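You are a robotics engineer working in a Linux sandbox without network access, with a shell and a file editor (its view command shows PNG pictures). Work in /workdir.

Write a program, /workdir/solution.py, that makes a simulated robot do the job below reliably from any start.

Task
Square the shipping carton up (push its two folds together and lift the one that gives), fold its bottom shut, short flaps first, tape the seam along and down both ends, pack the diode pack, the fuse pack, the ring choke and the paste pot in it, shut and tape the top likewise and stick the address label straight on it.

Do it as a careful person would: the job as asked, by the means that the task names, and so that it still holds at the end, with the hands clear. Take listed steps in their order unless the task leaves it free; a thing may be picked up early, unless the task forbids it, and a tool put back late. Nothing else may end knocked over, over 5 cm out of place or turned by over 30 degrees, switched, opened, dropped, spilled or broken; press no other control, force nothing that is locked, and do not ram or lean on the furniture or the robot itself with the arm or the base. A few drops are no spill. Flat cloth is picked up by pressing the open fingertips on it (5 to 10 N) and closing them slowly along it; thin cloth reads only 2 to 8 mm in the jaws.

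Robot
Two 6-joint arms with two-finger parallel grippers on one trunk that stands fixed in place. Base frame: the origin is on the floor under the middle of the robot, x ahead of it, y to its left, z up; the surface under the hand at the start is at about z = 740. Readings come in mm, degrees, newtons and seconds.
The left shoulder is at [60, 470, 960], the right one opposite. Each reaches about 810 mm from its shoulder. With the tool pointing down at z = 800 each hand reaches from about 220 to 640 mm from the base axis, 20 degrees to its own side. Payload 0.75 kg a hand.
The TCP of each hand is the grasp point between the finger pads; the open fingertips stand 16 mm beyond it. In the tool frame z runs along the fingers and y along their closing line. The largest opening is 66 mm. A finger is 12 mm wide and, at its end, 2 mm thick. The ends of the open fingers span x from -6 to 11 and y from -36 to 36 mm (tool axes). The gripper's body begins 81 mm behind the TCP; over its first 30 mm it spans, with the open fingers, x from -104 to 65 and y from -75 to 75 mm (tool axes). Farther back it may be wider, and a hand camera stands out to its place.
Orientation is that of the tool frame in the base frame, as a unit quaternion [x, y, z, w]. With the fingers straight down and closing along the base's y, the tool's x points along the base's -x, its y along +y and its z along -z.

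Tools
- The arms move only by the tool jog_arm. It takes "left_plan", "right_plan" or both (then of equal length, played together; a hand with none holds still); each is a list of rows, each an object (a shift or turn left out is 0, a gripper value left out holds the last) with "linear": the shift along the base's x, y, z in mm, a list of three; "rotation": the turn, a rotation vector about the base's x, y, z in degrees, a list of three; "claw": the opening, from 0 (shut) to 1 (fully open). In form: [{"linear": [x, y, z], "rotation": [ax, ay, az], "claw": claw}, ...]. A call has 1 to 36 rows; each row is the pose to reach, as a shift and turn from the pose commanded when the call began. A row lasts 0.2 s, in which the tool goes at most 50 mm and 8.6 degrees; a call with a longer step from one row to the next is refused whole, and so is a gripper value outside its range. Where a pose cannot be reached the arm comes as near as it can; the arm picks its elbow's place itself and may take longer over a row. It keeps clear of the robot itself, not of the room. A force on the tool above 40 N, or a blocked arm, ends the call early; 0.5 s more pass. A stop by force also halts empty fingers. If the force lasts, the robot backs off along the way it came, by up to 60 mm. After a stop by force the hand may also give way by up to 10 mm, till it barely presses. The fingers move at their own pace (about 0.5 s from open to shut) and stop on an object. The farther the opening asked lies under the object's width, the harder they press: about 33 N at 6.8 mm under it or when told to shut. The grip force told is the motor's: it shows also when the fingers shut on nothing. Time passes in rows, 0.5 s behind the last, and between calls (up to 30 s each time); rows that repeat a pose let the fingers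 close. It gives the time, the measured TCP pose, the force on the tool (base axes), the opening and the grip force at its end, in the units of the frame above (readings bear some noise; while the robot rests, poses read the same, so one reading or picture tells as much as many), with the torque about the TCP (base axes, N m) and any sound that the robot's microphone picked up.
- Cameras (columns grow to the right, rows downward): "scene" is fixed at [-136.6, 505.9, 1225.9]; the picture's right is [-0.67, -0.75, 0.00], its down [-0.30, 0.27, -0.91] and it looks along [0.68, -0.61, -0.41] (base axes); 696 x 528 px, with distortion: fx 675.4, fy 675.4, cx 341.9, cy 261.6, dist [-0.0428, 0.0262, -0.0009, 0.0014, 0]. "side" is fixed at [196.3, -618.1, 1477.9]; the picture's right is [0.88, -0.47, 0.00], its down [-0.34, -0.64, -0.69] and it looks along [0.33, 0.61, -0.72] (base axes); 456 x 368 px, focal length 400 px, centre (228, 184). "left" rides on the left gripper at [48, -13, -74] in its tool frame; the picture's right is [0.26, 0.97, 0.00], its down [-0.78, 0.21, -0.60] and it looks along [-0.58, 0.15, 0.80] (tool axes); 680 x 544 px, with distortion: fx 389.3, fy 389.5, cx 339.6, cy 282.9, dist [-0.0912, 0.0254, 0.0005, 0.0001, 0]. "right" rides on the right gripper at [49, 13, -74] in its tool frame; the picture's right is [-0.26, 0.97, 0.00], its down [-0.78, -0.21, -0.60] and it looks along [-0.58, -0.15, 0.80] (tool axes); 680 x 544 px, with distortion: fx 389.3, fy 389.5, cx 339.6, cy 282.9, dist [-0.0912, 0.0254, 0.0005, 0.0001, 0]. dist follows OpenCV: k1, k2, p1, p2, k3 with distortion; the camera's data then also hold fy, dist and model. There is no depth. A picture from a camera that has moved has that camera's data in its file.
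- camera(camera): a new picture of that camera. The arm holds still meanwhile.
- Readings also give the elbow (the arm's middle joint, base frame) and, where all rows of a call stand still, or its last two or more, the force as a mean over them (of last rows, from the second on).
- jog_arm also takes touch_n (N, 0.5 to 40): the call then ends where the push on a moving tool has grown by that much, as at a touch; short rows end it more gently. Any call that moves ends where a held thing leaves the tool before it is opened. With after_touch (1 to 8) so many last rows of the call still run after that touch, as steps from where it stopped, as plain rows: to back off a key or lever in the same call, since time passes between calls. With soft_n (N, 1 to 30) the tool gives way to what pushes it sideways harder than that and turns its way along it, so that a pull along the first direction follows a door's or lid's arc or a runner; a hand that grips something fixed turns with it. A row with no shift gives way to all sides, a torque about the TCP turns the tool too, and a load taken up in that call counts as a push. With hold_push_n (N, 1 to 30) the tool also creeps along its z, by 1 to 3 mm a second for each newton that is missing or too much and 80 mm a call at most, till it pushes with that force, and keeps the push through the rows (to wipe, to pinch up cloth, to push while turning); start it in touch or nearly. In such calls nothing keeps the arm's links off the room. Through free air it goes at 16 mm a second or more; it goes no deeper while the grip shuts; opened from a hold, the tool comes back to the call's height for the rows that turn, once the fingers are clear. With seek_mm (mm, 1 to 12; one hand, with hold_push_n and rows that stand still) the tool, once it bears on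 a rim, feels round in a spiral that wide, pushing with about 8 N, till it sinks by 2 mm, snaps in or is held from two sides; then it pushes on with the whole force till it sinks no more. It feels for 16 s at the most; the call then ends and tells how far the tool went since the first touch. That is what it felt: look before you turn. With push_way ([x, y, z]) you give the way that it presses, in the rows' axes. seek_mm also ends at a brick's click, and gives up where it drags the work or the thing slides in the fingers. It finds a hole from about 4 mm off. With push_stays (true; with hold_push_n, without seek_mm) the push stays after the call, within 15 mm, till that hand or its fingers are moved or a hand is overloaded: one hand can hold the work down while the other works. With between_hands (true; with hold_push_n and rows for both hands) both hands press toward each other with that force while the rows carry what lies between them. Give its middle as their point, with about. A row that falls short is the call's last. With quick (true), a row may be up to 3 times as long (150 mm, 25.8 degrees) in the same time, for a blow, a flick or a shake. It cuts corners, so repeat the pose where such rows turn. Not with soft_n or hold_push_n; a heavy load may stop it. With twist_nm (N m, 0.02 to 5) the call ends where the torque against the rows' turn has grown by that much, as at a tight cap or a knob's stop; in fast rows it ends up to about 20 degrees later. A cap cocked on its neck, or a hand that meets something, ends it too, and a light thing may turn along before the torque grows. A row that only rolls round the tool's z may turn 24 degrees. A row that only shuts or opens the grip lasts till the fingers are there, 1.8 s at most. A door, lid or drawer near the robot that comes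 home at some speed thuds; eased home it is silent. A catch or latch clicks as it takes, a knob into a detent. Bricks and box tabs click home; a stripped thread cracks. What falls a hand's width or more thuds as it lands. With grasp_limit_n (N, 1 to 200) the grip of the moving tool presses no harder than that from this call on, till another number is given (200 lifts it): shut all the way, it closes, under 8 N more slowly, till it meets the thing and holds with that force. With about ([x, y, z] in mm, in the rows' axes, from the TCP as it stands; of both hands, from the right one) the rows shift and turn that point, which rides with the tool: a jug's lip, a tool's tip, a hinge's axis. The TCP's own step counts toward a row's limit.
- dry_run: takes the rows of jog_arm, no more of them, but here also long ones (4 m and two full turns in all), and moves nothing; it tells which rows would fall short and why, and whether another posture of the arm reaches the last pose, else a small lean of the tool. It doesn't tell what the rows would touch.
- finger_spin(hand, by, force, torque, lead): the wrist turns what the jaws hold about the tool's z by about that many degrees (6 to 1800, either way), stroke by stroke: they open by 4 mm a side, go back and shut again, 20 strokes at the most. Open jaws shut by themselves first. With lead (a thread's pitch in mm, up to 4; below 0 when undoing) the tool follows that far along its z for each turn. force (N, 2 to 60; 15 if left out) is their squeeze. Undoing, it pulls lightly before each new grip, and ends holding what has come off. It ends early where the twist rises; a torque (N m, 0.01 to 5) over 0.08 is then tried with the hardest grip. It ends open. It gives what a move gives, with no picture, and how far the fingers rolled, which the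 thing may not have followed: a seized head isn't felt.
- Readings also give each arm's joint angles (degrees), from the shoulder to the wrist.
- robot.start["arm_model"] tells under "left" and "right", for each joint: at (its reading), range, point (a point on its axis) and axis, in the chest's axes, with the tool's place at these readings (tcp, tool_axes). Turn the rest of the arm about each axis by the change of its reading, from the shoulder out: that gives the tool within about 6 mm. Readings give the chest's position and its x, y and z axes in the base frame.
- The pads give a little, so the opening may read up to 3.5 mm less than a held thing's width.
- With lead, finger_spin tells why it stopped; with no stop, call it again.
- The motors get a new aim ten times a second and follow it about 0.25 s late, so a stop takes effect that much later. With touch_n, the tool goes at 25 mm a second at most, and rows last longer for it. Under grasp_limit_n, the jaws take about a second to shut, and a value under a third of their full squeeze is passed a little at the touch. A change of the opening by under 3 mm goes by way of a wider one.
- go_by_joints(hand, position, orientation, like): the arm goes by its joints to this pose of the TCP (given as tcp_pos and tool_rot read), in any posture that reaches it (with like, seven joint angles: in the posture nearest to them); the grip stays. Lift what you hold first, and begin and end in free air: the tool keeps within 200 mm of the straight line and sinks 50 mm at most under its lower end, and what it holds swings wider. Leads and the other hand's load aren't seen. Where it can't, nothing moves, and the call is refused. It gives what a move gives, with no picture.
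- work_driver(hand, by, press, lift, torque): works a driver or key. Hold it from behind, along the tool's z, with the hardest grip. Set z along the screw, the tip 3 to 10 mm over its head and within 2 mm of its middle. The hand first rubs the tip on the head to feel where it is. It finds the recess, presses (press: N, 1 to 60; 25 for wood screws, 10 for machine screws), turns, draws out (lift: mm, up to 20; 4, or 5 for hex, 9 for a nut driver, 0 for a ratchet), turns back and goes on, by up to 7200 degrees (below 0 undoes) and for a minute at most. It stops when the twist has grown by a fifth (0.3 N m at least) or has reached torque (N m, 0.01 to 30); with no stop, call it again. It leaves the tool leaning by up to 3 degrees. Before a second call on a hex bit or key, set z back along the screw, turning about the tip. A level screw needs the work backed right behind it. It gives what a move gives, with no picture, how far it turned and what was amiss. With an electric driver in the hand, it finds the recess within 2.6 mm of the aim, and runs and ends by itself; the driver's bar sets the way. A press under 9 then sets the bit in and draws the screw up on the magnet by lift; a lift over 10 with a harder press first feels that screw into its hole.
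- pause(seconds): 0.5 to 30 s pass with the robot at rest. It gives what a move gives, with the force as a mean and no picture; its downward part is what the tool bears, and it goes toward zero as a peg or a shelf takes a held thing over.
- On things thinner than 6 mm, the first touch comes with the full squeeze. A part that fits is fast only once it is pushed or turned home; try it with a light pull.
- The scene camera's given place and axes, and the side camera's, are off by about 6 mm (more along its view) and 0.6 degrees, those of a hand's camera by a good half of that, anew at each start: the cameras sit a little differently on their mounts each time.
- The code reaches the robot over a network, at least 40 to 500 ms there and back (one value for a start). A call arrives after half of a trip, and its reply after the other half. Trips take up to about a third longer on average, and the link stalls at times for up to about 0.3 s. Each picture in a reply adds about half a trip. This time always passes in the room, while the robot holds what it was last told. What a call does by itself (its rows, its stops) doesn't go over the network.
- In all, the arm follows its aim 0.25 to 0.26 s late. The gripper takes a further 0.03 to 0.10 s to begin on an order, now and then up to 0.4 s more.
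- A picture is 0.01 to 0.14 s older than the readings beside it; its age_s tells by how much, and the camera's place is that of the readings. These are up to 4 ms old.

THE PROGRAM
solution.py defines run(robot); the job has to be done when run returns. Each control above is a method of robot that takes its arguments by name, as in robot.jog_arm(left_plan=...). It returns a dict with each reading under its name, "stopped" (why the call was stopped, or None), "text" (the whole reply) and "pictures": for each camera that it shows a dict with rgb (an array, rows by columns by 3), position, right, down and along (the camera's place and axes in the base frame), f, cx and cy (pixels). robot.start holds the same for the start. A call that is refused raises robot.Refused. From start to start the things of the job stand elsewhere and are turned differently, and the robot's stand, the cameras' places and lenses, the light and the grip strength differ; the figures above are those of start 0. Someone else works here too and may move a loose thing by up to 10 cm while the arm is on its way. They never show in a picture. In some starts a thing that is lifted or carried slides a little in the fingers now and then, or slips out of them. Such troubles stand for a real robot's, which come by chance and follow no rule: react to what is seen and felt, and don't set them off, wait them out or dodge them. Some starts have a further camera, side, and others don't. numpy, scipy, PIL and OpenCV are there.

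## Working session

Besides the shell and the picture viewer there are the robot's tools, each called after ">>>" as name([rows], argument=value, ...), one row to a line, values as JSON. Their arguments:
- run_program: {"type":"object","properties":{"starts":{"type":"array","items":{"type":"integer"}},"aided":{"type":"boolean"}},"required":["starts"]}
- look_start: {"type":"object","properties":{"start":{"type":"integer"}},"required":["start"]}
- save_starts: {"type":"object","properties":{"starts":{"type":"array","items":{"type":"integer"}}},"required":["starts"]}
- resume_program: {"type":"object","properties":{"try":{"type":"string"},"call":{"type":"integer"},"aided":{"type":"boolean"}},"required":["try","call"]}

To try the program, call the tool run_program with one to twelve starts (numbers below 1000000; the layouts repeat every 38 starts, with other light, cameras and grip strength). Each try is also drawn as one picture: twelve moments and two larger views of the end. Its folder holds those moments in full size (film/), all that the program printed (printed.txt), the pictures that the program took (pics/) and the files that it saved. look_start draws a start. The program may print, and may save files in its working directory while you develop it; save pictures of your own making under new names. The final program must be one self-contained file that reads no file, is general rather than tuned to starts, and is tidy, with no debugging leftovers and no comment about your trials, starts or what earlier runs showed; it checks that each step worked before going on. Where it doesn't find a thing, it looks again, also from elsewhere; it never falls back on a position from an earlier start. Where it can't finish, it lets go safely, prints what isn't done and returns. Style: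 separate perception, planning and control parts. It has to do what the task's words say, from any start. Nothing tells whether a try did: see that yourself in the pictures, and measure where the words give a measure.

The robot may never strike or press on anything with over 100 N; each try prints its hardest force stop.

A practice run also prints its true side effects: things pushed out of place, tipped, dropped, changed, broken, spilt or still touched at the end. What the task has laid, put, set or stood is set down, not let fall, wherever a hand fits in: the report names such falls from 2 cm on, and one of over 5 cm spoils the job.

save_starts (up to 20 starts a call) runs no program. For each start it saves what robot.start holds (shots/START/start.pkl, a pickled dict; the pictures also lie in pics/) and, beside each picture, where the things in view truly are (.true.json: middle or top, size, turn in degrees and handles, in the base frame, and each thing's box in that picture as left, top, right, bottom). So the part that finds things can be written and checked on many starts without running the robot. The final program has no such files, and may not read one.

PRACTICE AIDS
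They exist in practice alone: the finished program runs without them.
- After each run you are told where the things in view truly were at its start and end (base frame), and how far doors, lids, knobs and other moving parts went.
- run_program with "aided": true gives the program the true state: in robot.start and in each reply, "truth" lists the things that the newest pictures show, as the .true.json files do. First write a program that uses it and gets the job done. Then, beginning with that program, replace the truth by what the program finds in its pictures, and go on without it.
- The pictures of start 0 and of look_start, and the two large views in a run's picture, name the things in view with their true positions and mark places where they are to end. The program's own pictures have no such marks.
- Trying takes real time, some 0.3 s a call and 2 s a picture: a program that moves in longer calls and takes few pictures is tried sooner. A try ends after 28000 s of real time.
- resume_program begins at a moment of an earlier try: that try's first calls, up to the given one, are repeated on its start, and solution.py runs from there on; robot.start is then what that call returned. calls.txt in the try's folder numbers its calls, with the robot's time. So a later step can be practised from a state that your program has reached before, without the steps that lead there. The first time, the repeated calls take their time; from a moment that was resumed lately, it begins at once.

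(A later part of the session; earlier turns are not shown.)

```bash
cd /workdir && sed -n 320,506p prog/d_stages.py
```

```text
    pins = [(cost + (40 - along) / 15, (stance, along)) for along in (40, 5, -30)
            for cost, stance in stances((-115, -135), (52, 45, 58), (-90, -60, -30, 0, 30, 60, 90))]
    samples = [(10, 165, BOARD), (30, 133, 17), (60, 133, 7), (90, 133, BOARD), (135, 133, BOARD), (60, 150, 30)]
    return plan_hands(scene, samples, [replace(carton, skew=skew) for skew in (21, 35, 62, 90, 135, 90)],
                      Wish('left', left, pins), Wish('right', right, fold_stances('right'), standoff=30))


def squaring_scores(scene, carton):
    yield room_score(scene, *(replace(carton, skew=skew) for skew in (FLAT, 90, 135)))
    yield plan_opening(scene, carton).score
    yield plan_overbend(scene, carton).score
    square = replace(carton, skew=90)
    yield max(plan_pinch(scene, carry_way(scene, square, stood_up(scene, square, x))).score for x in (390, 440))


# ---- Moving the squared carton

def stood_up(scene, carton, x):
    """The squared carton, that far ahead, after a quarter turn that brings its near flaps up."""
    return Carton(flat_pose(x, *carton.middle[1:], yaw_of(carton.frame)), carton.skew).on(scene.table)


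def squeeze_frame(start, goal):
    """In the carton's frame: the middle between the fingertips, x toward the right hand's wall and z up.

    For a quarter turn it lies on the side that is to rise, so that the carton's own weight turns it that far.
    Also returns half the width there and the angle of that turn.
    """
    rotation = start.frame[:3, :3]
    axis = int(abs(rotation[1, 1]) > 0.6 * abs(rotation[1, 0]) and abs(rotation[2, 1]) < 0.5)
    up, rising = rotation[2].round(), goal.frame[2, :3].round()
    axes = axes_from(up, -np.sign(rotation[1, axis]) * np.eye(3)[axis])
    roll = atan2(rising @ axes[:, 1], rising @ up)
    return pose(axes, (rising * (70, 0, 62) - up * (48, 0, 25)) * (abs(roll) > 1)), OUTER[axis], roll


def carry_way(scene, start, goal):
    """The carton lifted, rolled about the line between the hands, and set down."""
    grip, _, roll = squeeze_frame(start, goal)
    first, last = (carton.frame @ pose(grip[:3, :3]) for carton in (start, goal))
    swing = wrap(yaw_of(last) - yaw_of(first))
    frames = [pose(rot_z(yaw_of(first) + share * swing) @ rot_x(share * roll) @ grip[:3, :3].T,
                   (1 - share) * first[:3, 3] + share * last[:3, 3]) for share in np.linspace(0, 1, 13)]
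    lifts = np.interp(range(13), (0, 7, 10, 12), (3, 24, 22, 6)) * (abs(roll) > 1)
    return [start] + [start.at(frame).on(scene.table + lift) for frame, lift in zip(frames, lifts)] + [goal]


def pivoting(rotation, point, normal):
    """Tool pose whose foremost fingertip corner, or the middle of such an edge, meets a face at the point."""
    depths = TIP @ rotation.T @ normal
    return with_tip_at(rotation, point, np.average(TIP, 0, np.exp((depths.min() - depths) / 0.4)))


def plan_carry(scene, start, goal):
    """A fingertip on each of two opposite walls. The right hand turns with the carton, so as not to brake it."""
    grip, half, roll = squeeze_frame(start, goal)
    way = carry_way(scene, start, goal)

    def left(value, carton, out):
        held = carton.frame @ grip
        follows, stance = value
        level = rot_z(yaw_of(held if follows else start.frame @ grip))
        return pivoting(level @ stance, apply(held, -(half + out) * X), -held[:3, 0])

    def right(stance, carton, out):
        return carton.frame @ grip @ pivoting(stance, (half + out) * X, X)

    turning = abs(wrap(yaw_of(goal.frame @ grip) - yaw_of(start.frame @ grip))) > 15
    rolls = (-180, -120, -60, 0, 60, 120)
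    pivots = [(cost, (follows, stance)) for follows in ((1, 0) if turning else (1,))
              for cost, stance in stances((180, 160, 200, 140, 220), (45, 35, 55, 65), rolls)]
    drivers = [(cost + abs(tilt) / 20, rot_x(tilt - roll / 2) @ stance) for tilt in (0, -15, 15, -30, 30)
               for cost, stance in stances((0,), (50, 40, 60), rolls)]
    cartons = [way[k] for k in (0, 0, 4, 7, 10, -1, -1)]
    plan = plan_hands(scene, list(zip(cartons, (20, 0, 0, 0, 0, 0, 20))), cartons,
                      Wish('left', left, pivots, standoff=30), Wish('right', right, drivers, standoff=30))
    return Plan(min(plan.score, passage(scene, way[1::2])), plan.tools)


def plan_tumble(scene, carton):
    """Where the carton is to be after the next quarter turn that brings its shut end down."""
    def scores(there):
        yield plan_carry(scene, carton, there).score
        if carton.standing:
            yield plan_carry(scene, there, tumbled(there, way)).score

    def tumbled(start, angle):
        return start.at(start.frame @ pose(rot_y(angle))).on(scene.table)

    found = []
    for way in (90, -90):
        if tumbled(carton, way).frame[2, 2] < 0.5:
            found.append(best_place(tumbled(carton, way), (), scores, 0))
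    return max(found, key=lambda pair: pair[0])[1]


@functools.cache
def pinches(index):
    """Grips on the edge of a flap, in its frame, each with a cost."""
    return [(abs(along) / 20 + abs(slant) / 15, pose(rot_x(slant) @ axes_from(-Z, side * Y), (BOARD / 2, along, FLAP - 15)))
            for along in ((0,) if index < 2 else (0, -40, 40)) for slant in (0, -18, 18, -35, 35, -50, 50) for side in (-1, 1)]


def plan_pinch(scene, way):
    """One hand holds a flap that stands straight out, and leads the carton along the way."""
    start = way[0]

    def tool(grip, carton):
        return carton.frame @ grip

    options = [(cost + 2 * (index < 2), inverse(start.frame) @ start.flap(index, 0) @ grip) for index in range(4)
               if abs(start.up[index]) < 15 and start.flap(index, 0)[2, 3] > scene.table + 40 for cost, grip in pinches(index)]
    return max((plan_hands(scene, [(carton,) for carton in way], way, Wish(hand, tool, options, 30)) for hand in HANDS[::-1]),
               key=lambda plan: plan.score)


def best_way(scene, start, goal):
    """The clearance on a way to the goal, and that way: over the bench, or with a quarter turn."""
    if start.standing == goal.standing:
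        return best_slide(scene, start, goal)
    way = carry_way(scene, start, goal)
    return passage(scene, way[1::2]), way


def reaching_scores(scene, start, goal):
    """How safely the carton gets from one place to another."""
    if goal is not start and start.pinchable:
        score, way = best_way(scene, start, goal)
        yield score
        yield plan_pinch(scene, way).score
    elif goal is not start and start.skew > 45:
        yield plan_carry(scene, start, goal).score
    elif goal is not start:
        yield best_slide(scene, start, goal)[0]


# ---- Folding. Flap 0 or 3 is the right hand's, flap 1 or 2 the left's.

SHORT_FLAP, LONG_FLAP = {'right': 0, 'left': 1}, {'right': 3, 'left': 2}


def on_flap(carton, index, radius=50):
    """The fingertip on the outside of a flap at any angle; the stance's azimuth counts from the wall's normal."""
    level = carton.walls()[index][0][:3, :3]
    hinged = functools.cache(functools.partial(carton.flap, index))

    def tool(stance, angle, out):
        flap = hinged(angle)
        return touching(level @ stance, apply(flap, (BOARD + out, 0, radius)), flap[:3, 0])
    return tool


def plan_short_flaps(scene, carton):
    samples = [(0, 20), (0, 0), (45, 0), (90, 0), (130, 0), (60, 0)]
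    cartons = [replace(carton, up=(angle, angle, 0, 0)) for angle, _ in samples]
    return plan_hands(scene, samples, cartons, *(Wish(hand, on_flap(carton, SHORT_FLAP[hand]),
                                                      stances((0, -30, 30), (25, 20, 32, 40))) for hand in HANDS))


def short_flap_scores(scene, carton):
    yield room_score(scene, carton)
    yield plan_short_flaps(scene, carton).score


def astride_hinge(carton, index):
    """Open jaws, one above the other: the upper fingertip folds the flap, and the lower one ends up bracing the wall."""
    level = carton.walls()[index][0][:3, :3]
    hinged = functools.cache(functools.partial(carton.flap, index))

    def tool(stance, angle, out, *_):
        flap, span = hinged(angle), -np.sign(stance[2, 1]) * FULL_GAP * stance[:, 1]
        radius = min((span[0] - BOARD * (1 - cos(angle)) - 1) / max(sin(angle), 0.1), 50)
        return shifted(touching(level @ stance, apply(flap, (BOARD + out, 0, radius)), flap[:3, 0]), level @ span / 2)
    return tool


def plan_first_long_flap(scene, carton):
    """The right fingers, spread, hold both short flaps down while the left hand folds its long flap."""
    def spreader(stance, angle, out, height):
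        return carton.frame @ with_tip_at(stance, np.array([0, -20 - sin(8) * max(height - 47, 0), height]))

    samples = [(0, 20, 130), (0, 0, 22), (45, 0, 22), (90, 0, 22), (90, 0, 130)]
    return plan_hands(scene, samples, None, Wish('right', spreader, stances((-90,), (8,), (180,)), 50, standoff=0),
                      Wish('left', astride_hinge(carton, LONG_FLAP['left']), stances((10, -5, 25), (44, 38, 50), (-90, 90)), FULL_GAP))
```

```bash
cd /workdir && sed -n 1,450p prog/f_job.py
```

```text
from e_control import *


# ======================================================================================
# The job. Every step looks, plans, acts and checks, and can be begun again from any state.
# ======================================================================================

REST = (20, -20, 120, 0, 70, 20)
CALIBRATION_POSTURES = {
    'left': ((50, 34, 76, -86, 25, -122), (51, 32, 71, -15, 49, 25), (66, 44, 76, -100, 72, -11), (56, 43, 68, -72, 40, 74),
             (51, 16, 82, 14, 26, 121), (29, -32, 134, 48, 27, 21), (80, 1, 135, -90, 63, 12)),
    'right': ((64, 37, 84, -82, 68, -112), (47, 29, 73, -55, 62, -12), (58, 42, 69, -65, 51, 120), (35, 25, 72, 10, 63, 24),
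              (-6, 2, 111, 73, 48, 64), (44, -35, 154, -77, 22, 5), (65, -29, 144, -107, 35, -111))}
VIEWPOINTS = ((0, 1), (35, 0.9), (-35, 1.25), (10, 1.6), (60, 1.1))    # swing round the thing, and share of the distance
GOOD_FIT, TRIES = 0.5, 5
NO_PUSH = wrench()


class Moved(Trouble):
    """A thing is no longer where it was seen."""


class Eyes:
    """Takes the cameras to the things and keeps the scene up to date."""

    def __init__(self, rig, scene):
        self.rig, self.scene = rig, scene
        self.other_states = ()
        self.filled = 0.15

    def look(self, hand, point, swing=0, elevation=52, distance=340, steady=False):
        """A list with one view of the point, or an empty one if the camera cannot get there."""
        rig = self.rig
        plan = plan_look(self.scene, hand, rig[hand].mount, rig[OTHER[hand]].balls(12), point,
                         toward_shoulder(hand, point) + swing, elevation, distance, steady)
        if plan.score < 0 or rig[hand].held:
            return []
        rig.travel(hand, plan.tools[hand](), FULL_GAP, hold=2)
        return [rig.picture(hand)]

    def find(self, name, near, hands, reach=130, swing=180, rise=0, distance=340, wanted=2, views=()):
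        """The frame of a rigid thing, and the views that showed it."""
        views = list(views)
        for (side, far), hand in zip(VIEWPOINTS, itertools.cycle(hands)):
            views += self.look(hand, apply(near, LOOKS[name].centre), side, 66, distance * far)
            frame, quality = locate(views[-2:], name, near, reach, swing, rise)
            if quality > LOOKS[name].good_fit:
                if len(views) >= wanted:
                    return frame, views
                near = frame
        raise Trouble(f'the {name} was not found')

    def confirm(self, hand, name, frame):
        """Looks once more from where the hand stands, just before it takes the thing."""
        found, quality = locate([self.rig.picture(hand)], name, frame, 0)
        if quality < 0.6 * LOOKS[name].good_fit or np.linalg.norm(apply(found, LOOKS[name].centre) - apply(frame, LOOKS[name].centre)) > 9:
            raise Moved(f'the {name} is not where it was seen')

    def see_carton(self, hands=HANDS, flaps=()):
        """Finds the carton anew; returns the views."""
        scene = self.scene
        for swing, far in VIEWPOINTS[:4]:
            views = [view for hand in hands for view in self.look(hand, scene.carton.middle, swing, 52, 420 * far)]
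            fits = [locate_carton(views, state, flaps) for state in (scene.carton, *self.other_states)]
            carton, quality = max(fits, key=lambda found: found[1])
            if quality > GOOD_FIT:
                scene.carton, self.other_states = carton, ()
                return views
        raise Trouble('the carton was not found')

    def see_inside(self, name):
        """Whether a look from above shows the good in its place in the carton, or more on its floor than the last look did."""
        carton = self.scene.carton
        views = self.look('right', carton.middle, 0, 90, 280, steady=True)
        if not views:
            raise Trouble('the camera cannot look into the carton')
        slot, floor = (share_of(views, other_than_board, apply(carton.frame, patch(middle, half, GOODS[name][2] - SHORT_HINGE)))
                       for middle, half in ((SLOTS[name], (18, 18)), ((0, 0), (80, 56))))
        inside = slot > 0.3 or floor > self.filled + 0.03
        self.filled = floor if inside else self.filled
        return inside

    def confirm_carton(self, *hands):
        if any(disagreement(self.rig.picture(hand), self.scene.carton, self.scene.edge) > 0.1 for hand in hands):
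            raise Moved('the carton is not where it was seen')


class Job:
    def __init__(self, robot):
        self.scene = Scene()
        self.rig = Rig(robot, self.scene)
        self.eyes = Eyes(self.rig, self.scene)
        self.tries = 0
        self.wary = True
        self.gun_home = self.feeder_home = None
        self.taped = self.label_laid = False

    def stages(self):
        def closing(end):
            return [(f'folding the short {end} flaps', self.fold_short_flaps),
                    (f'folding the long {end} flaps', self.fold_long_flaps), (f'taping the {end}', self.tape)]

        return [('calibrating the cameras', self.calibrate), ('finding the things', self.survey),
                ('making room', self.make_room), ('opening the carton', self.open_carton), ('squaring the carton', self.overbend),
                ('standing the carton up', self.stand_up), *closing('bottom'), ('turning the carton over', self.turn_over),
                *((f'packing the {name}', functools.partial(self.pack, name)) for name in GOODS),
                *closing('top'), ('sticking the label on', self.stick_label), ('putting the label feeder back', self.restore_feeder)]

    def attempt(self, stage):
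        """Does a step; after trouble the hands are drawn back, the carton is found anew and it is tried again."""
        self.tries, surprises = 0, 0
        for attempt in itertools.count():
            self.wary = surprises < 2
            try:
                if attempt:
                    self.recover()
                return stage()
            except Moved as trouble:
                print(trouble)
                surprises += 1
            except (Trouble, self.rig.robot.Refused) as trouble:
                print(trouble)
                self.tries += 1
                if self.tries >= TRIES:
                    raise Trouble(trouble) from trouble

    # ---- Common moves

    def rest(self, *hands):
        for hand in hands:
            self.rig.travel(hand, REST)

    def approach(self, poses, gaps, back=STANDOFF, check=True):
        """Brings the hands along their fingers to poses by the carton, after a last look at it."""
        for hand, tool in poses.items():
            self.rig.travel(hand, backed(tool, back), gaps[hand], hold=1)
        if check and self.wary:
            self.eyes.confirm_carton(*poses)
        self.rig.move(step=15, hold=1, **poses)
        self.rig.settle(*poses)

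    def leave(self, *hands, back=STANDOFF):
        self.rig.move(step=15, pushes=dict.fromkeys(hands, NO_PUSH), **{hand: backed(self.rig[hand].goal, back) for hand in hands})

    def lift_off(self, hand, shift):
        """Eases a downward push before the hand rises, so that it drags nothing along."""
        goal = self.rig[hand].goal
        self.rig.move(step=4, pushes={hand: NO_PUSH}, **{hand: shifted(goal, 12 * Z)})
        self.rig.move(step=12, **{hand: shifted(goal, shift)})

    def withdraw(self):
        """Frees the hands from whatever they touch. The gun is put back while the left hand still holds the carton."""
        rig = self.rig
        for hand in HANDS[::-1]:
            arm = rig[hand]
            if arm.held and not holds(arm):
                self.scene.lose(arm.held[0], arm.tool @ inverse(arm.held[1]))
                arm.release()
            arm.ease()
            if not arm.held:
                rig.stay(3, gaps={hand: min(arm.gap + 14, FULL_GAP) if arm.gap > arm.opening + 1 else arm.opening})
            for _ in range(4):
                goal = plan_retreat(self.scene, hand, arm.goal, arm.opening, arm.load, rig[OTHER[hand]].balls(20))
                if goal is None:
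                    break
                rig.move(step=12, **{hand: goal})
            if arm.held and arm.held[0] == 'gun':
                self.return_gun()

    def recover(self):
        self.withdraw()
        carton = self.scene.carton
        if carton is not None and self.scene.gun is not None:
            self.eyes.see_carton(flaps=(2, 3) if carton.standing else ())

    def give_up(self):
        """Sets down what the hands hold, puts the feeder back and takes the hands away, as far as each can be done."""
        def empty_hands():
            for hand in HANDS:
                if self.rig[hand].held:
                    self.set_aside(hand)

        for step in (self.withdraw, empty_hands, self.restore_feeder, self.withdraw, functools.partial(self.rest, *HANDS)):
            with contextlib.suppress(Trouble, self.rig.robot.Refused):
                step()

    # ---- Getting to know the room

    def calibrate(self):
        rig, views = self.rig, {hand: [] for hand in HANDS}
        self.rest('right')
        for hand in HANDS:
            for posture in CALIBRATION_POSTURES[hand]:
                rig.travel(hand, posture + rig.rng.uniform(-1, 1, 6) * (3, 0, 0, 6, 6, 12) * (self.tries > 0), hold=3)
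                views[hand].append(rig.picture(hand))
            self.rest(hand)
        found, spots, doubt = calibrate(views['left'] + views['right'])
        if doubt > 0.6:
            raise Trouble('the pictures do not agree')
        self.scene.card = find_card(spots, self.scene.table)
        for hand in HANDS:
            rig[hand].recalibrate(*found[hand], table_tint(views[hand]))

    def find_feeder(self, reach=120):
        """Finds the feeder by its label, or by its own outline once that is gone; returns the views."""
        scene = self.scene
        if scene.label is None:
            scene.feeder, views = self.eyes.find('feeder', scene.feeder, ('left',), 40, 20, distance=380)
        else:
            scene.label, views = self.eyes.find('label', scene.label, ('left',), reach, 50, 3, 300)
            scene.feeder = scene.label @ pose(None, (30, 0, -FEEDER_SIZE[2]))
        return views

    def survey(self):
        scene, eyes = self.scene, self.eyes
        scene.label = flat_pose(350, 130, scene.table + FEEDER_SIZE[2], 0)
        views = self.find_feeder(200)
        scene.table = scene.feeder[2, 3]
        scene.tray, over_tray = eyes.find('tray', flat_pose(575, 190, scene.table, 0), ('left',), 170)
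        for name in GOODS:
            near = shifted(scene.tray, TRAY_FLOOR * Z)
            frame, quality = locate(over_tray, name, near, 95)
            scene.goods[name] = frame if quality > LOOKS[name].good_fit else eyes.find(name, near, ('left',), 110, distance=260)[0]
        middle, over_carton = eyes.find('flat carton', flat_pose(460, -160, scene.table, -90), HANDS, 180, distance=420)
        gun, over_gun = eyes.find('gun', flat_pose(625, -540, scene.table + GUN_HALF, 0), ('right',), 180, 40, distance=400)
        scene.edge = find_edge(views + over_carton + over_gun, scene.table)
        scene.carton, scene.gun = flat_carton(giving_way(over_carton, middle)), gun

    # ---- Making room

    def shove_feeder(self, shift):
        rig, scene = self.rig, self.scene
        plan = plan_shove(scene, shift)
        if plan.score < 0:
            raise Trouble('the label feeder is out of reach')
        (hand, tool), = plan.tools.items()
        self.rest(OTHER[hand])
        self.approach(plan.poses(0, 15), {hand: FULL_GAP}, 30, check=False)
        rig.move(step=5, **{hand: tool(0, 0)})
        rig.stay(3, pushes={hand: FEEDER_DRAG * unit(shift)})
        parts = int(np.linalg.norm(shift) / 50) + 1
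        for part in range(parts):
            rig.move(step=8, **{hand: tool((part + 1) / parts, 0)})
            if apart(rig[hand].tool, rig[hand].goal)[0] > 35:
                raise Trouble('the label feeder does not slide')
            scene.shift_feeder(shift / parts)
        rig.move(step=8, pushes={hand: NO_PUSH}, **{hand: tool(1, 25)})
        self.leave(hand, back=30)
        self.rest('right')
        self.find_feeder()

    def make_room(self):
        """Slides the label feeder aside if it stands in the left hand's way."""
        if self.tries:
            self.find_feeder()
        shift = room_shift(self.scene)
        if shift is not None:
            self.feeder_home = self.scene.feeder if self.feeder_home is None else self.feeder_home
            self.shove_feeder(shift)

    def restore_feeder(self):
        scene, home = self.scene, self.feeder_home
        if home is not None:
            self.find_feeder()
            self.bring(functools.partial(yielding_scores, home=home), grid((400, 460, 520), (-170, -230), (0, -45)))
            for tolerated in (15, 28, 32, 36, 38):
                if apart(scene.feeder, home)[0] > tolerated:
                    self.shove_feeder(next_shift(scene.feeder, home))
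            distance, angle = apart(scene.feeder, home)
            if distance > 42 or angle > 27:
                raise Trouble('the label feeder is not back in its place')
        self.rest(*HANDS)

    # ---- Moving the carton

    def bring(self, scores, seeds):
        """Moves the carton until it stands where scores(scene, carton) are good."""
        scene = self.scene
        for moving in (3, 6, 9, 12, 48, 60):
            start = scene.carton
            score, goal = best_place(start, seeds, lambda there: itertools.chain(scores(scene, there), reaching_scores(scene, start, there)), moving)
            if score <= GRAZING:
                raise Trouble('there is no room for the carton')
            if goal is start:
                return start
            self.drag(goal) if start.skew < 45 else self.draw(goal) if start.pinchable else self.carry(goal)
            self.eyes.see_carton()
            seeds = [(*goal.middle[:2], yaw_of(goal.frame))]
        raise Trouble('the carton does not go where it is led')

    def drag(self, goal):
        """Slides the flat carton toward the goal: with both hands, or without a turn with the right one alone."""
        rig, scene = self.rig, self.scene
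        _, way = best_slide(scene, scene.carton, goal)
        straight = slides(scene.carton, scene.carton.moved(goal.middle - scene.carton.middle, 0))[0]
        for way, hands in [(way[:count], HANDS) for count in (7, 5, 3)] + [(straight[:count], ('right',)) for count in (7, 5, 3)]:
            plan = plan_drag(scene, way, hands)
            if min(plan.score, passage(scene, way)) > 0:
                break
        else:
            raise Trouble('the flat carton is out of reach')
        self.approach({hand: shifted(tool, 12 * Z) for hand, tool in plan.poses(way[0]).items()}, dict.fromkeys(hands, 0))
        rig.move(step=5, hold=2, pushes=dict.fromkeys(hands, -11 * Z), **plan.poses(way[0]))
        for before, after in itertools.pairwise(way[::2]):
            goals = plan.poses(after)
            rig.stay(2, pushes={hand: 5 * unit((goals[hand] - plan.tools[hand](before))[:3, 3] + 1e-6 * Z) - 11 * Z for hand in hands})
            rig.move(step=8, hold=1, **goals)
        scene.carton = way[-1]
        rig.move(step=6, pushes=dict.fromkeys(hands, NO_PUSH), **{hand: shifted(rig[hand].tool, 12 * Z) for hand in hands})
        self.leave(*hands)

    def draw(self, goal):
        """Leads the open carton by one of its flaps."""
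        rig, scene = self.rig, self.scene
        start = scene.carton
        _, way = best_way(scene, start, goal)
        plan = plan_pinch(scene, way)
        if plan.score <= GRAZING:
            raise Trouble('no hand can lead the carton there')
        (hand, tool), = plan.tools.items()
        self.rest(OTHER[hand])
        self.approach(plan.poses(start), {hand: 30})
        rig.stay(4, gaps={hand: 0})
        if rig[hand].gap < 0.8:
            rig.stay(2, gaps={hand: 30})
            raise Trouble('the fingers missed the flap')
        self.eyes.other_states = (start, goal)
        rig.move(step=14, turning=4, **{hand: [shifted(tool(carton), 2 * Z) for carton in way]})
        rig.move(hold=2, **{hand: tool(goal)})
        scene.carton = goal
        rig.stay(3, gaps={hand: 26})
        self.leave(hand)

    def carry(self, goal):
        """Takes the carton between both hands to the goal."""
        rig, scene = self.rig, self.scene
        start = scene.carton
        plan, way = plan_carry(scene, start, goal), carry_way(scene, start, goal)
        if plan.score <= GRAZING:
            raise Trouble('the hands cannot carry the carton there')
        grip, *_ = squeeze_frame(start, goal)

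        def squeeze(carton):
            across = (carton.frame @ grip)[:3, 0]
            return {hand: -SIDE[hand] * 7 * across for hand in HANDS}

        self.approach(plan.poses(start, 20), dict.fromkeys(HANDS, 0), 30)
        rig.move(step=8, **plan.poses(start, 0))
        rig.stay(4, pushes=squeeze(start))
        self.eyes.other_states = (start, goal)
        for part in (way[1:6], way[6:10], way[10:-1]):
            rig.move(step=12, pushes=squeeze(part[-1]), **plan.ways([(carton, 0) for carton in part]))
            scene.carton = min((start, goal), key=lambda state: apart(state.frame, part[-1].frame)[1])
        rig.move(step=4, hold=2, **plan.poses(goal.at(shifted(goal.frame, -2 * Z)), 0))
        scene.carton = goal
        rig.move(step=6, pushes=dict.fromkeys(HANDS, NO_PUSH), **plan.poses(goal, 20))
        self.leave(*HANDS, back=30)

    # ---- Squaring up

    def open_carton(self):
        rig, scene = self.rig, self.scene
        if scene.carton.skew > 12:
            return
        scene.carton = replace(scene.carton, skew=FLAT)
        carton = self.bring(squaring_scores, grid((400, 450, 500), (-90, -150, -210, -270), (-90, -70, -110)))
        plan, along = plan_opening(scene, carton), carton.footing()[:3, 0]
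        self.approach({hand: shifted(tool, Z * (scene.table + 6 - lowest(tool))) for hand, tool in plan.poses(FLAT, 12).items()},
                      dict.fromkeys(HANDS, 0), 30)
        rig.feel_down(*HANDS)
        level = {hand: lowest(rig[hand].tool) - scene.table for hand in HANDS}
        level['right'] += (0, 1.2, -1, 2, 0)[self.tries]

        def poses(skew, out):
            return {hand: shifted(tool, Z * (level[hand] - (hand == 'left'))) for hand, tool in plan.poses(skew, out).items()}

        def pushes(force):
            return {'left': 0.75 * force * along, 'right': -force * along}

        def span():
            return np.linalg.norm(apply(rig['left'].tool, FINGERTIP) - apply(rig['right'].tool, FINGERTIP))

        force = (17, 17, 19, 19, 15)[self.tries]
        rig.move(step=4, hold=1, **poses(FLAT, 9))
        rig.settle('right', within=0.8)
        rig.move(step=4, hold=1, **poses(FLAT, 0))
        rig.stay(8, pushes=pushes(force))
        flat_span = span()
        for skew in (10, 25):
            rig.move(step=5, hold=1, **poses(skew, 0))
        if span() > flat_span - 3.5:
            rig.move(step=8, **poses(FLAT, 0))
            rig.move(step=4, pushes=pushes(0), **poses(FLAT, 12))
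            raise Trouble('the fold did not give')
        for skew, share in ((35, 0.85), (45, 0.68), (55, 0.45), (60, 0.35)):
            rig.move(step=8, pushes=pushes(share * force), **poses(skew, 0))
        rig.move(step=12, pushes=pushes(0), **{hand: [poses(45, 2)[hand], poses(20, 20)[hand]] for hand in HANDS})
        scene.table += (level['left'] + level['right']) / 2
        scene.carton = replace(carton, skew=21).on(scene.table)
        self.leave(*HANDS, back=30)
        self.eyes.see_carton()
        if scene.carton.skew <= 12:
            raise Trouble('the carton fell flat again')

    def overbend(self):
        """Bends the walls past the square, so that they spring back to it."""
        rig, scene = self.rig, self.scene
        self.open_carton()
        carton = scene.carton
        if carton.skew < 85:
            plan = plan_overbend(scene, carton)
            if plan.score < GRAZING:
                raise Trouble('the hands cannot reach the opened carton')
            footing, wall = carton.footing(), plan.tools['right']
            first = max(10, carton.skew - 12)
            pin = plan.tools['left'](first, 165, BOARD)
            self.approach({'left': shifted(pin, 5 * Z), 'right': wall(first, 165, BOARD)}, dict.fromkeys(HANDS, 0), 35)
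            rig.move(step=6, hold=1, pushes={'left': -14 * Z}, left=pin, right=wall(first, 150, BOARD))
            arc = [(angle, 133, max(BOARD, 20 - (angle - first - 10) / 3)) for angle in np.arange(first + 15, 136, 5)]
            rig.move(step=12, right=[wall(*station) for station in arc])
            rig.move(step=6, pushes={'right': -3 * footing[:3, :3] @ unit(X + Z)}, right=wall(141, 133, BOARD))
            rig.wait(16)
            rig.move(step=12, pushes={'right': NO_PUSH}, right=[wall(angle, 133, BOARD) for angle in range(130, 70, -10)] + [wall(60, 150, 30)])
            scene.carton = replace(carton, skew=90)
            self.leave(*HANDS)
            self.eyes.see_carton()
        if scene.carton.skew < 85:
            raise Trouble('the carton is not square yet')

    def stand_up(self):
        scene = self.scene
        if scene.carton.lying:
            self.overbend()
            start = scene.carton
            _, goal = best_place(stood_up(scene, start, 430), grid((380, 430, 480), (-60, -120, -180), (-90, -70)),
                                 lambda there: itertools.chain(short_flap_scores(scene, there), reaching_scores(scene, start, there)), 0)
            self.draw(goal)
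            self.eyes.see_carton()
        if not scene.carton.standing:
            raise Trouble('the carton does not stand on its flaps')

    def turn_over(self):
        """Two quarter turns, end over end."""
        scene = self.scene
        for _ in range(5):
            views = self.eyes.see_carton()
            scene.carton = taped_way(views, scene.carton)
            if scene.carton.frame[2, 2] < -0.5:
                scene.carton = Carton(scene.carton.frame @ pose(rot_y(180)), up=UPRIGHT, down=SHUT)
                self.taped = False
```

```bash
cd /workdir && sed -n 450,894p prog/f_job.py
```

```text
                self.taped = False
                return
            self.carry(plan_tumble(scene, scene.carton))
        raise Trouble('the carton did not turn over')

    # ---- Folding

    def fold_short_flaps(self):
        rig, scene = self.rig, self.scene
        carton = self.bring(short_flap_scores, grid((380, 430, 480), (-60, -120, -180), (-90, -70, -110)))
        plan = plan_short_flaps(scene, carton)
        self.approach(plan.poses(0, 20), dict.fromkeys(HANDS, 0))
        rig.move(step=6, **plan.poses(0, 0))
        for first, last, force in ((0, 30, 2), (30, 60, 3), (60, 90, 4), (90, 120, 4), (120, 142.5, 4)):
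            rig.move(pushes={hand: -force * carton.flap(SHORT_FLAP[hand], last)[:3, 0] for hand in HANDS},
                     **plan.ways([(angle, 0) for angle in np.arange(first + 7.5, last + 1, 7.5)]))
        rig.wait(12)
        rig.move(pushes=dict.fromkeys(HANDS, NO_PUSH), **plan.ways([(angle, 0) for angle in np.arange(135, 59, -7.5)]))
        scene.carton = replace(carton.skewed(90), up=(73, 73, 0, 0))
        self.leave(*HANDS, back=60)
        self.eyes.see_carton(flaps=(0, 1))
        if min(scene.carton.up[:2]) < 10:
            raise Trouble('a short flap sprang back')
        scene.carton = replace(scene.carton, up=(73, 73, 0, 0))

    def fold_long_flap(self, hand, tool, forces, bracing):
        """Folds the hand's long flap flat, while the other hand bears down with the force bracing."""
        rig, carton, first = self.rig, self.scene.carton, 0
        rig.move(step=6, **{hand: tool(0)})
        for last, force in forces:
            normal = carton.flap(LONG_FLAP[hand], last)[:3, 0]
            rig.move(pushes={hand: -force * normal, OTHER[hand]: force * normal * (1, 1, 0) - bracing * Z},
                     **{hand: [tool(angle) for angle in np.arange(first + 7.5, last + 1, 7.5)], OTHER[hand]: rig[OTHER[hand]].goal})
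            if apart(rig[hand].tool, rig[hand].goal)[0] > 20:
                raise Trouble('a long flap jams')
            first = last
        rig.stay(3, pushes={hand: -16 * Z})
        if uppermost(rig[hand].tool, rig[hand].gap) > carton.top + 12:
            raise Trouble('a long flap does not go down')

    def wedge_short_flaps(self, spread):
        """The right fingers spread between the edges of the short flaps and take them down."""
        rig, arm = self.rig, self.rig['right']
        rig.move(step=12, hold=1, right=spread(47))
        rig.settle('right')
        rig.stay(3, gaps={'right': 54})
        for height, force in ((40, 7), (33, 10), (27, 10), (23, 10), (22, 14), (22, 18), (22, 21)):
            rig.move(step=3, hold=1, pushes={'right': -force * Z}, right=spread(height))
            tip = apply(inverse(self.scene.carton.frame) @ arm.tool, FINGERTIP)[2]
            if tip + wedge_depth(LENGTH - 2 * FLAP, arm.gap) < SHORT_HINGE - 0.5:
                return rig.move(hold=1, pushes={'right': -6 * Z}, right=spread(tip))
        raise Trouble('the short flaps do not go down')

    def fold_long_flaps(self):
        rig, scene = self.rig, self.scene
        if min(scene.carton.up[2:]) < 32:
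            carton = self.bring(long_flap_scores, grid((370, 420, 470), (-70, -120, -170), (0, -20, 20)))
            first = plan_first_long_flap(scene, carton)
            spread, fold = functools.partial(first.tools['right'], 0, 0), first.tools['left']
            rig.travel('right', spread(130), 46)
            self.approach({'left': fold(0, 20)}, {'left': FULL_GAP})
            self.wedge_short_flaps(spread)
            self.fold_long_flap('left', lambda angle: fold(angle, 0), ((30, 3), (60, 4), (97.5, 10)), 3)
            scene.carton = replace(carton, up=(90, 90, 90, 0))
            rig.stay(3, gaps={'right': 30}, pushes={'right': NO_PUSH})
            rig.move(right=spread(140))
            second = plan_second_long_flap(scene, carton, rig['left'].goal).tools['right']
            self.approach({'right': second(0, 20)}, {'right': 0}, check=False)
            self.fold_long_flap('right', lambda angle: second(angle, 0), ((15, 3), (30, 5), (60, 5), (97.5, 8)), 17)
            rig.wait(12)
            back = np.arange(90, 40, -7.5)
            rig.move(pushes=dict.fromkeys(HANDS, NO_PUSH), left=[fold(angle, 0) for angle in back], right=[second(angle, 0) for angle in back])
            scene.carton = replace(carton, up=(88, 88, 52, 52))
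            self.leave(*HANDS, back=60)
            self.eyes.see_carton(flaps=(2, 3))
        if min(scene.carton.up[2:]) < 32:
            raise Trouble('a long flap sprang back')

    # ---- Taping

    def fetch_gun(self):
        rig, scene = self.rig, self.scene
        scene.gun, _ = self.eyes.find('gun', scene.gun, ('right',), swing=180 if self.gun_home is not None else 40, distance=330, wanted=1)
        plan = plan_raising(scene, scene.gun)
        if plan.score < 0:
            raise Trouble('the gun cannot be raised where it lies')
        raised = plan.tools['right']
        rig.travel('right', backed(raised(0), 80), 44, hold=2)
        if self.wary:
            self.eyes.confirm('right', 'gun', scene.gun)
        rig.move(step=15, hold=1, right=backed(raised(0), 12))
        rig.settle('right')
        rig.move(step=4, hold=1, right=raised(0))
        self.gun_home = scene.gun if self.gun_home is None else self.gun_home
        self.close('right', 'gun', BENCH_GRIP)
        for shares, force in ((np.arange(1, 7) / 16, 2), (np.arange(7, 17) / 16, 3)):
            rig.move(pushes={'right': force * Z}, right=[raised(share) for share in shares])
        self.hang_gun(shifted(raised(1), HANGING * Z))

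    def hang_gun(self, *way):
        self.rig.move(step=12, pushes={'right': gun_wrench(way[-1], 0 * Z)}, right=list(way))
        self.check_hold(self.rig['right'])

    def regrip_gun(self, grip):
        """Stands the gun on its roller and its roll, and takes it anew. If it has slid in the jaws, it meets the bench early."""
        rig, scene, arm = self.rig, self.scene, self.rig['right']
        held, stood = arm.held[1], plan_standing(scene, self.gun_home[:3, 3]).tools['right']
        self.hang_gun(*gun_way(scene, arm.goal, stood(0, HANGING, held), arm.load))
        for height in (58, 43, 28, 14, 0):
            goal = stood(STANDING_TILT, height, held)
            rig.move(step=8 if height else 4, hold=2, pushes={'right': gun_wrench(goal, 0 * Z) * (height > 0)}, right=goal)
            early = (arm.tool - goal)[2, 3]
            if early > 7:
                break
        slid = (height + early) / cos(STANDING_TILT) if early > 7 else 0
        if slid:
            rig.move(step=4, hold=2, pushes={'right': NO_PUSH}, right=shifted(goal, early * Z))
        self.check_hold(arm)
        rig.stay(4, gaps={'right': 44})
        arm.release()
        standing = stood(STANDING_TILT, 0, WORLD)
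        standing = shifted(standing, slid * standing[:3, 0] * (1, 1, 0))
        scene.lose('gun', standing)
        rig.move(step=5, hold=1, right=standing @ grip)
        rig.settle('right')
        self.close('right', 'gun', grip)
        self.hang_gun(shifted(standing @ grip, 20 * Z), stood(0, HANGING, grip))

    def return_gun(self):
        rig, scene, arm = self.rig, self.scene, self.rig['right']
        raised = plan_raising(scene, self.gun_home).tools['right']
        upright = np.degrees(np.arccos(-arm.goal[2, 2])) / 90
        if upright > 0.9:
            self.regrip_gun(BENCH_GRIP)
            self.hang_gun(shifted(raised(1), HANGING * Z))
        for shares, force in ((np.linspace(1, 0.4, 10), 4), (np.linspace(0.4, 0, 7), 1)):
            rig.move(step=15, pushes={'right': force * Z}, right=[raised(share * min(upright, 1)) for share in shares])
        rig.stay(4, gaps={'right': 44}, pushes={'right': NO_PUSH})
        arm.release()
        scene.gun = self.gun_home
        self.leave('right', back=80)
        scene.gun, _ = self.eyes.find('gun', scene.gun, ('right',), distance=330, wanted=1)
        distance, angle = apart(scene.gun, self.gun_home)
        if distance > 35 or angle > 20:
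            raise Trouble('the gun is not back in its place')
        self.gun_home = None

    def press_top(self, spot, gap, force):
        """The left hand comes down on the long flaps and keeps them shut."""
        self.rig.travel('left', shifted(spot, 30 * Z), gap, hold=1)
        self.rig.move(step=6, hold=3, pushes={'left': -force * Z}, left=spot)
        self.check_shut('left')

    def check_shut(self, hand):
        if lowest(self.rig[hand].tool) > self.scene.carton.top + 9:
            raise Trouble('the long flaps do not lie flat')

    def shut_seam(self):
        """The right hand shuts the long flaps, and the left one takes them over."""
        rig, scene, carton = self.rig, self.scene, self.scene.carton
        spot = plan_pressing(scene, carton, plan_taping(scene, carton), False).tools['left']()
        right = plan_shutting(scene, carton, spot).tools['right']
        self.rest('left')
        rig.travel('right', right(70), FULL_GAP, hold=1)
        if self.wary:
            self.eyes.confirm_carton('right')
        rig.settle('right')
        rig.move(step=6, hold=3, pushes={'right': -20 * Z}, right=right(0))
        self.check_shut('right')
        scene.carton = replace(carton, up=SHUT)
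        self.press_top(spot, FULL_GAP, 22)
        rig.move(step=10, pushes={'right': NO_PUSH}, right=[right(0), right(70)])

    def roll_tape(self):
        rig, scene, arm = self.rig, self.scene, self.rig['right']
        carton = scene.carton
        taping, ahead = plan_taping(scene, carton), seam_frame(carton)[:3, 0]
        gun = taping.tools['right']

        def roll(force, *stations, step=5, hold=0):
            rig.move(step, 3, hold, pushes={'right': gun_wrench(gun(*stations[-1]), force)}, right=[gun(*station) for station in stations])
            self.check_hold(arm)

        def press(way, force, *station):
            """Returns the push that makes the roller bear on an end wall with that force; much more would twist the gun."""
            push, gap = 4.0, arm.gap
            for _ in range(6):
                roll(push * way, station, step=3, hold=2)
                lack = force - roller_force(arm.tool, arm.moment, way)
                if lack < (0.8 if 'rip' in rig.heard else 0.3) or arm.gap > gap + 2:
                    break
                push += min(lack, 2.5)
            return push * way

        def lay(force, station):
            """Rolls on to the station; tells whether tape was heard to be laid."""
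            heard = len(rig.heard)
            roll(force, station, step=4)
            if 'snap' in rig.heard:
                raise Trouble('the tape tore')
            return 'rip' in rig.heard[heard:]

        def height():
            return (inverse(seam_frame(carton)) @ arm.tool @ inverse(GUN_GRIP))[2, 3]

        def lay_top(*spots):
            """The roller is aimed at the height where it rests, and lower if the tape does not stick."""
            for along, share in spots:
                station = (along, height(), share)
                if not any(lay(-force * Z, station) for force in (13, 18, 23)):
                    raise Trouble('the tape does not stick to the flaps')

        def lay_near_end(force):
            """Rolls down the near wall until the tape is long enough, or is cut."""
            sag = np.clip(-9 - height(), -10, 10)
            roll(0 * Z, (131, sag - 19, 1))
            rig.heard = ''
            push = press(-ahead, force, 116, sag - 19, 1)
            heard = len(rig.heard)
            for depth in (29, 39, 48):
                roll(push if 'rip' in rig.heard else push - depth / 25 * ahead, (116, sag - depth, 1), step=4)
                if 'snap' in rig.heard:
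                    break
            if 'rip' not in (rig.heard if height() < -33 else rig.heard[heard:]):
                raise Trouble('the tape does not take on the near end')
            if 'snap' in rig.heard:
                roll(0 * Z, (140, sag - depth, 1), (150, -30, 0.3), step=12)
            else:
                roll(-2 * ahead, (116, sag - depth, 0.3))
                roll(0 * Z, (150, -30, 0.3), step=12)

        rig.move(right=gun_way(scene, arm.goal, gun(-140, -45, 0, 110), arm.load))
        rig.heard = ''
        for force in (5.6, 6.4):
            roll(0 * Z, (-135, -45, 0), step=20, hold=1)
            rig.settle('right')
            heard = len(rig.heard)
            rolled = lay(press(ahead, force, -116, -45, 0), (-116, -8, 0))
            if rolled or 'rip' in rig.heard[heard:] and roller_force(arm.tool, arm.moment, ahead) > 3:
                break
        else:
            raise Trouble('the tape does not take on the far end')
        roll(0 * Z, (-119, -4, 0), (-114, 22, 0), (-92, 20, 0), step=4)
        roll(-13 * Z, (-92, 8, 0), step=3, hold=2)
        lay_top((-50, 0), (-5, 0))
        self.lift_off('left', 50 * Z + 10 * ahead)
        self.press_top(plan_pressing(scene, carton, taping, True).tools['left'](), 0, 20)
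        lay_top((45, 0.05), (94, 0.1))
        roll(0 * Z, (100, 20, 0.1), step=3)
        roll(0 * Z, (118, 22, 1), (131, 9, 1), (131, -9, 1), step=6, hold=1)
        lay_near_end(force)
        roll(0 * Z, (170, 60, 0.1), step=15)

    def tape(self):
        rig, scene = self.rig, self.scene
        if not self.taped:
            self.fold_long_flaps()
            self.bring(taping_scores, grid((370, 420), (-70, -120, -170), (0,)))
            self.shut_seam()
            self.eyes.see_carton(('right',))
            self.fetch_gun()
            self.regrip_gun(GUN_GRIP)
            self.roll_tape()
            self.taped = True
            self.lift_off('left', 50 * Z)
        elif self.gun_home is not None:
            self.fetch_gun()
        if rig['right'].held:
            self.return_gun()
        views = self.eyes.see_carton(flaps=(2, 3))
        if min(scene.carton.up[2:]) < 75 or share_of(views, tape_colour, apply(seam_frame(scene.carton), np.outer(np.linspace(-90, 90, 40), X))) < 0.85:
            self.taped = False
            raise Trouble('the seam is not taped shut')
        scene.carton = replace(scene.carton, up=SHUT)

    # ---- Packing

    def close(self, hand, name, grip):
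        """Shuts the jaws on a thing, which from then on rides with the hand."""
        arm = self.rig[hand]
        self.rig.stay(5, gaps={hand: 0})
        arm.hold(name, grip)
        if not holds(arm):
            arm.release()
            self.rig.stay(3, gaps={hand: FULL_GAP})
            raise Trouble(f'the fingers missed the {name}')
        self.scene.take(name)

    @staticmethod
    def check_hold(arm):
        if not holds(arm):
            raise Trouble(f'the {arm.held[0]} slipped from the fingers')

    def find_good(self, hand, name):
        """Looks for the good where it was, on the tray or on the bench."""
        scene = self.scene
        frame = scene.goods[name]
        for reach in (125, 30):
            frame[2, 3] = scene.floor_at(frame[:3, 3])
            frame, _ = self.eyes.find(name, frame, (hand,), reach, distance=240, wanted=1)
            if scene.floor_at(frame[:3, 3]) == frame[2, 3]:
                break
        scene.goods[name] = frame

    def take(self, hand, name, grips):
        rig, scene = self.rig, self.scene
        plan, grip = plan_taking(scene, hand, name, scene.goods[name], grips)
        if plan.score < GRAZING:
            raise Trouble(f'the {name} is out of reach')
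        tool = plan.tools[hand]
        rig.travel(hand, backed(tool(0), 55), taking_gap(name), hold=2)
        if self.wary:
            self.eyes.confirm(hand, name, scene.goods[name])
        rig.settle(hand)
        rig.move(step=10, hold=1, **{hand: tool(0)})
        rig.settle(hand)
        self.close(hand, name, grip)
        rig.move(step=12, **{hand: tool(50)})
        self.check_hold(rig[hand])

    def set_aside(self, hand):
        """Sets the held thing down where both hands can reach it."""
        rig, scene, arm = self.rig, self.scene, self.rig[hand]
        name, grip = arm.held
        plan = plan_handover(scene, name, [(0, grip)], hand)
        if plan.score < 0:
            raise Trouble(f'there is no room to set the {name} down')
        tool = plan.tools[hand]
        rig.travel(hand, tool(50))
        rig.move(step=8, hold=2, **{hand: tool(-2)})
        self.check_hold(arm)
        rig.stay(4, gaps={hand: taking_gap(name)})
        arm.release()
        scene.lose(name, tool(0) @ inverse(grip))
        self.leave(hand, back=55)

    def fetch_good(self, name):
        """Gets the good into the right hand, by way of the left one if it lies too far off."""
        rig, scene, grips = self.rig, self.scene, [(0, packing_grip(name))]
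        if not rig['left'].held:
            self.bring(functools.partial(packing_scores, names=list(scene.goods)), grid((400, 460, 520), (-220, -280, -340), (0, -45, -90)))
            if plan_taking(scene, 'right', name, scene.goods[name], grips)[0].score < 5:
                self.rest('right')
                self.find_good('left', name)
                self.take('left', name, handover_grips(scene, name))
        if rig['left'].held:
            self.set_aside('left')
        self.rest('left')
        self.find_good('right', name)
        self.take('right', name, grips)

    def put_in(self, name):
        rig, arm = self.rig, self.rig['right']
        plan = plan_placing(self.scene, self.scene.carton, name)
        if plan.score < 0:
            self.set_aside('right')
            raise Trouble('the hand cannot reach into the carton')
        tool = plan.tools['right']
        rig.travel('right', tool(170), hold=2)
        if self.wary:
            self.eyes.confirm_carton('right')
        rig.settle('right')
        rig.move(step=12, hold=1, right=tool(36))
        rig.move(step=6, turning=3, hold=2, right=[tool(16), tool(0)])
        self.check_hold(arm)
        rig.stay(4, gaps={'right': GOODS[name][1] + 7})
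        arm.release()
        rig.move(step=12, turning=4, right=[tool(16), tool(36), tool(170)])

    def pack(self, name):
        rig, scene = self.rig, self.scene
        if name in scene.goods and scene.carton.covers(scene.goods[name][:3, 3]):
            scene.take(name)
        if name in scene.goods or rig['left'].held:
            self.fetch_good(name)
        if rig['right'].held:
            self.put_in(name)
        self.eyes.see_carton(('right',))
        if not self.eyes.see_inside(name):
            scene.lose(name, shifted(scene.carton.frame, 150 * Y))
            raise Trouble(f'the {name} is not in the carton')

    # ---- Labelling

    def peel_label(self):
        rig, scene = self.rig, self.scene
        self.find_feeder()
        plan = plan_peeling(scene)
        if plan.score < 0:
            raise Trouble('the label is out of reach')
        tool = plan.tools['left']()
        rig.travel('left', backed(tool, 45), PEELING_GAP, hold=2)
        if self.wary:
            self.eyes.confirm('left', 'label', scene.label)
        rig.move(step=6, hold=1, left=tool)
        rig.settle('left')
        self.close('left', 'label', inverse(scene.label) @ tool)
        rig.move(step=10, left=[shifted(tool, 20 * Z - 5 * scene.feeder[:3, 0]), shifted(tool, 80 * Z), shifted(tool, 170 * Z)])

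    def stick_label(self):
        rig, scene = self.rig, self.scene
        if not self.label_laid:
            if not rig['left'].held:
                if plan_peeling(scene).score < 0:
                    self.restore_feeder()
                self.bring(labelling_scores, grid((380, 430, 480), (-70, -130, -190), (0, -25, -50)))
                self.rest('right')
                self.peel_label()
            plan = plan_laying(scene, scene.carton)
            lay, dab = (lambda *station: plan.tools['left'](station, None)), (lambda *spot: plan.tools['right'](None, spot))
            rig.travel('right', dab(70, -70, 60), 0, hold=1)
            rig.move(left=[shifted(lay(-40, 110, 40), 50 * Z), lay(-20, 110, 40)])
            if self.wary:
                self.eyes.confirm_carton('right')
            rig.settle('left')
            rig.move(step=5, hold=2, left=[lay(*station) for station in ((-12, 76, 40), (-22, 58, 38), (-34, 35, 36), (-41, 15, 35), (-42, 7, 35))])
            rig.move(step=10, right=[dab(40, 0, 30), dab(40, 0, 1)])
            rig.stay(4, pushes={'right': -8 * Z})
            rig.stay(4, gaps={'left': 10})
            rig['left'].release()
            self.label_laid = True
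            rig.move(step=4, left=lay(-75, 14, 35))
            rig.move(left=lay(-110, 70, 35))
            self.rest('left')
            for last, spot in itertools.pairwise(((40, 0), (0, 0), (-44, 0), (-44, 25), (-44, -25), (0, -25), (44, -25), (44, 25), (0, 25))):
                rig.move(step=12, pushes={'right': NO_PUSH}, right=dab(*last, 14))
                rig.move(step=12, right=[dab(*spot, 14), dab(*spot, 2)])
                rig.move(hold=2, pushes={'right': -6 * Z}, right=dab(*spot, 0))
            rig.move(step=12, pushes={'right': NO_PUSH}, right=dab(*spot, 60))
        views = self.eyes.see_carton()
        found, quality = locate(views, 'label', label_place(scene.carton), 60, 40)
        if quality < GOOD_FIT or abs(wrap(yaw_of(found) - yaw_of(scene.carton.frame), 180)) > 10:
            raise Trouble('the label does not sit straight on the carton')


def run(robot):
    job = Job(robot)
    stages = job.stages()
    for index, (name, stage) in enumerate(stages):
        try:
            job.attempt(stage)
        except Trouble:
            print('Not done:', ', '.join(name for name, _ in stages[index:]))
            return job.give_up()
    print('The carton is packed, taped and labelled.')
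```

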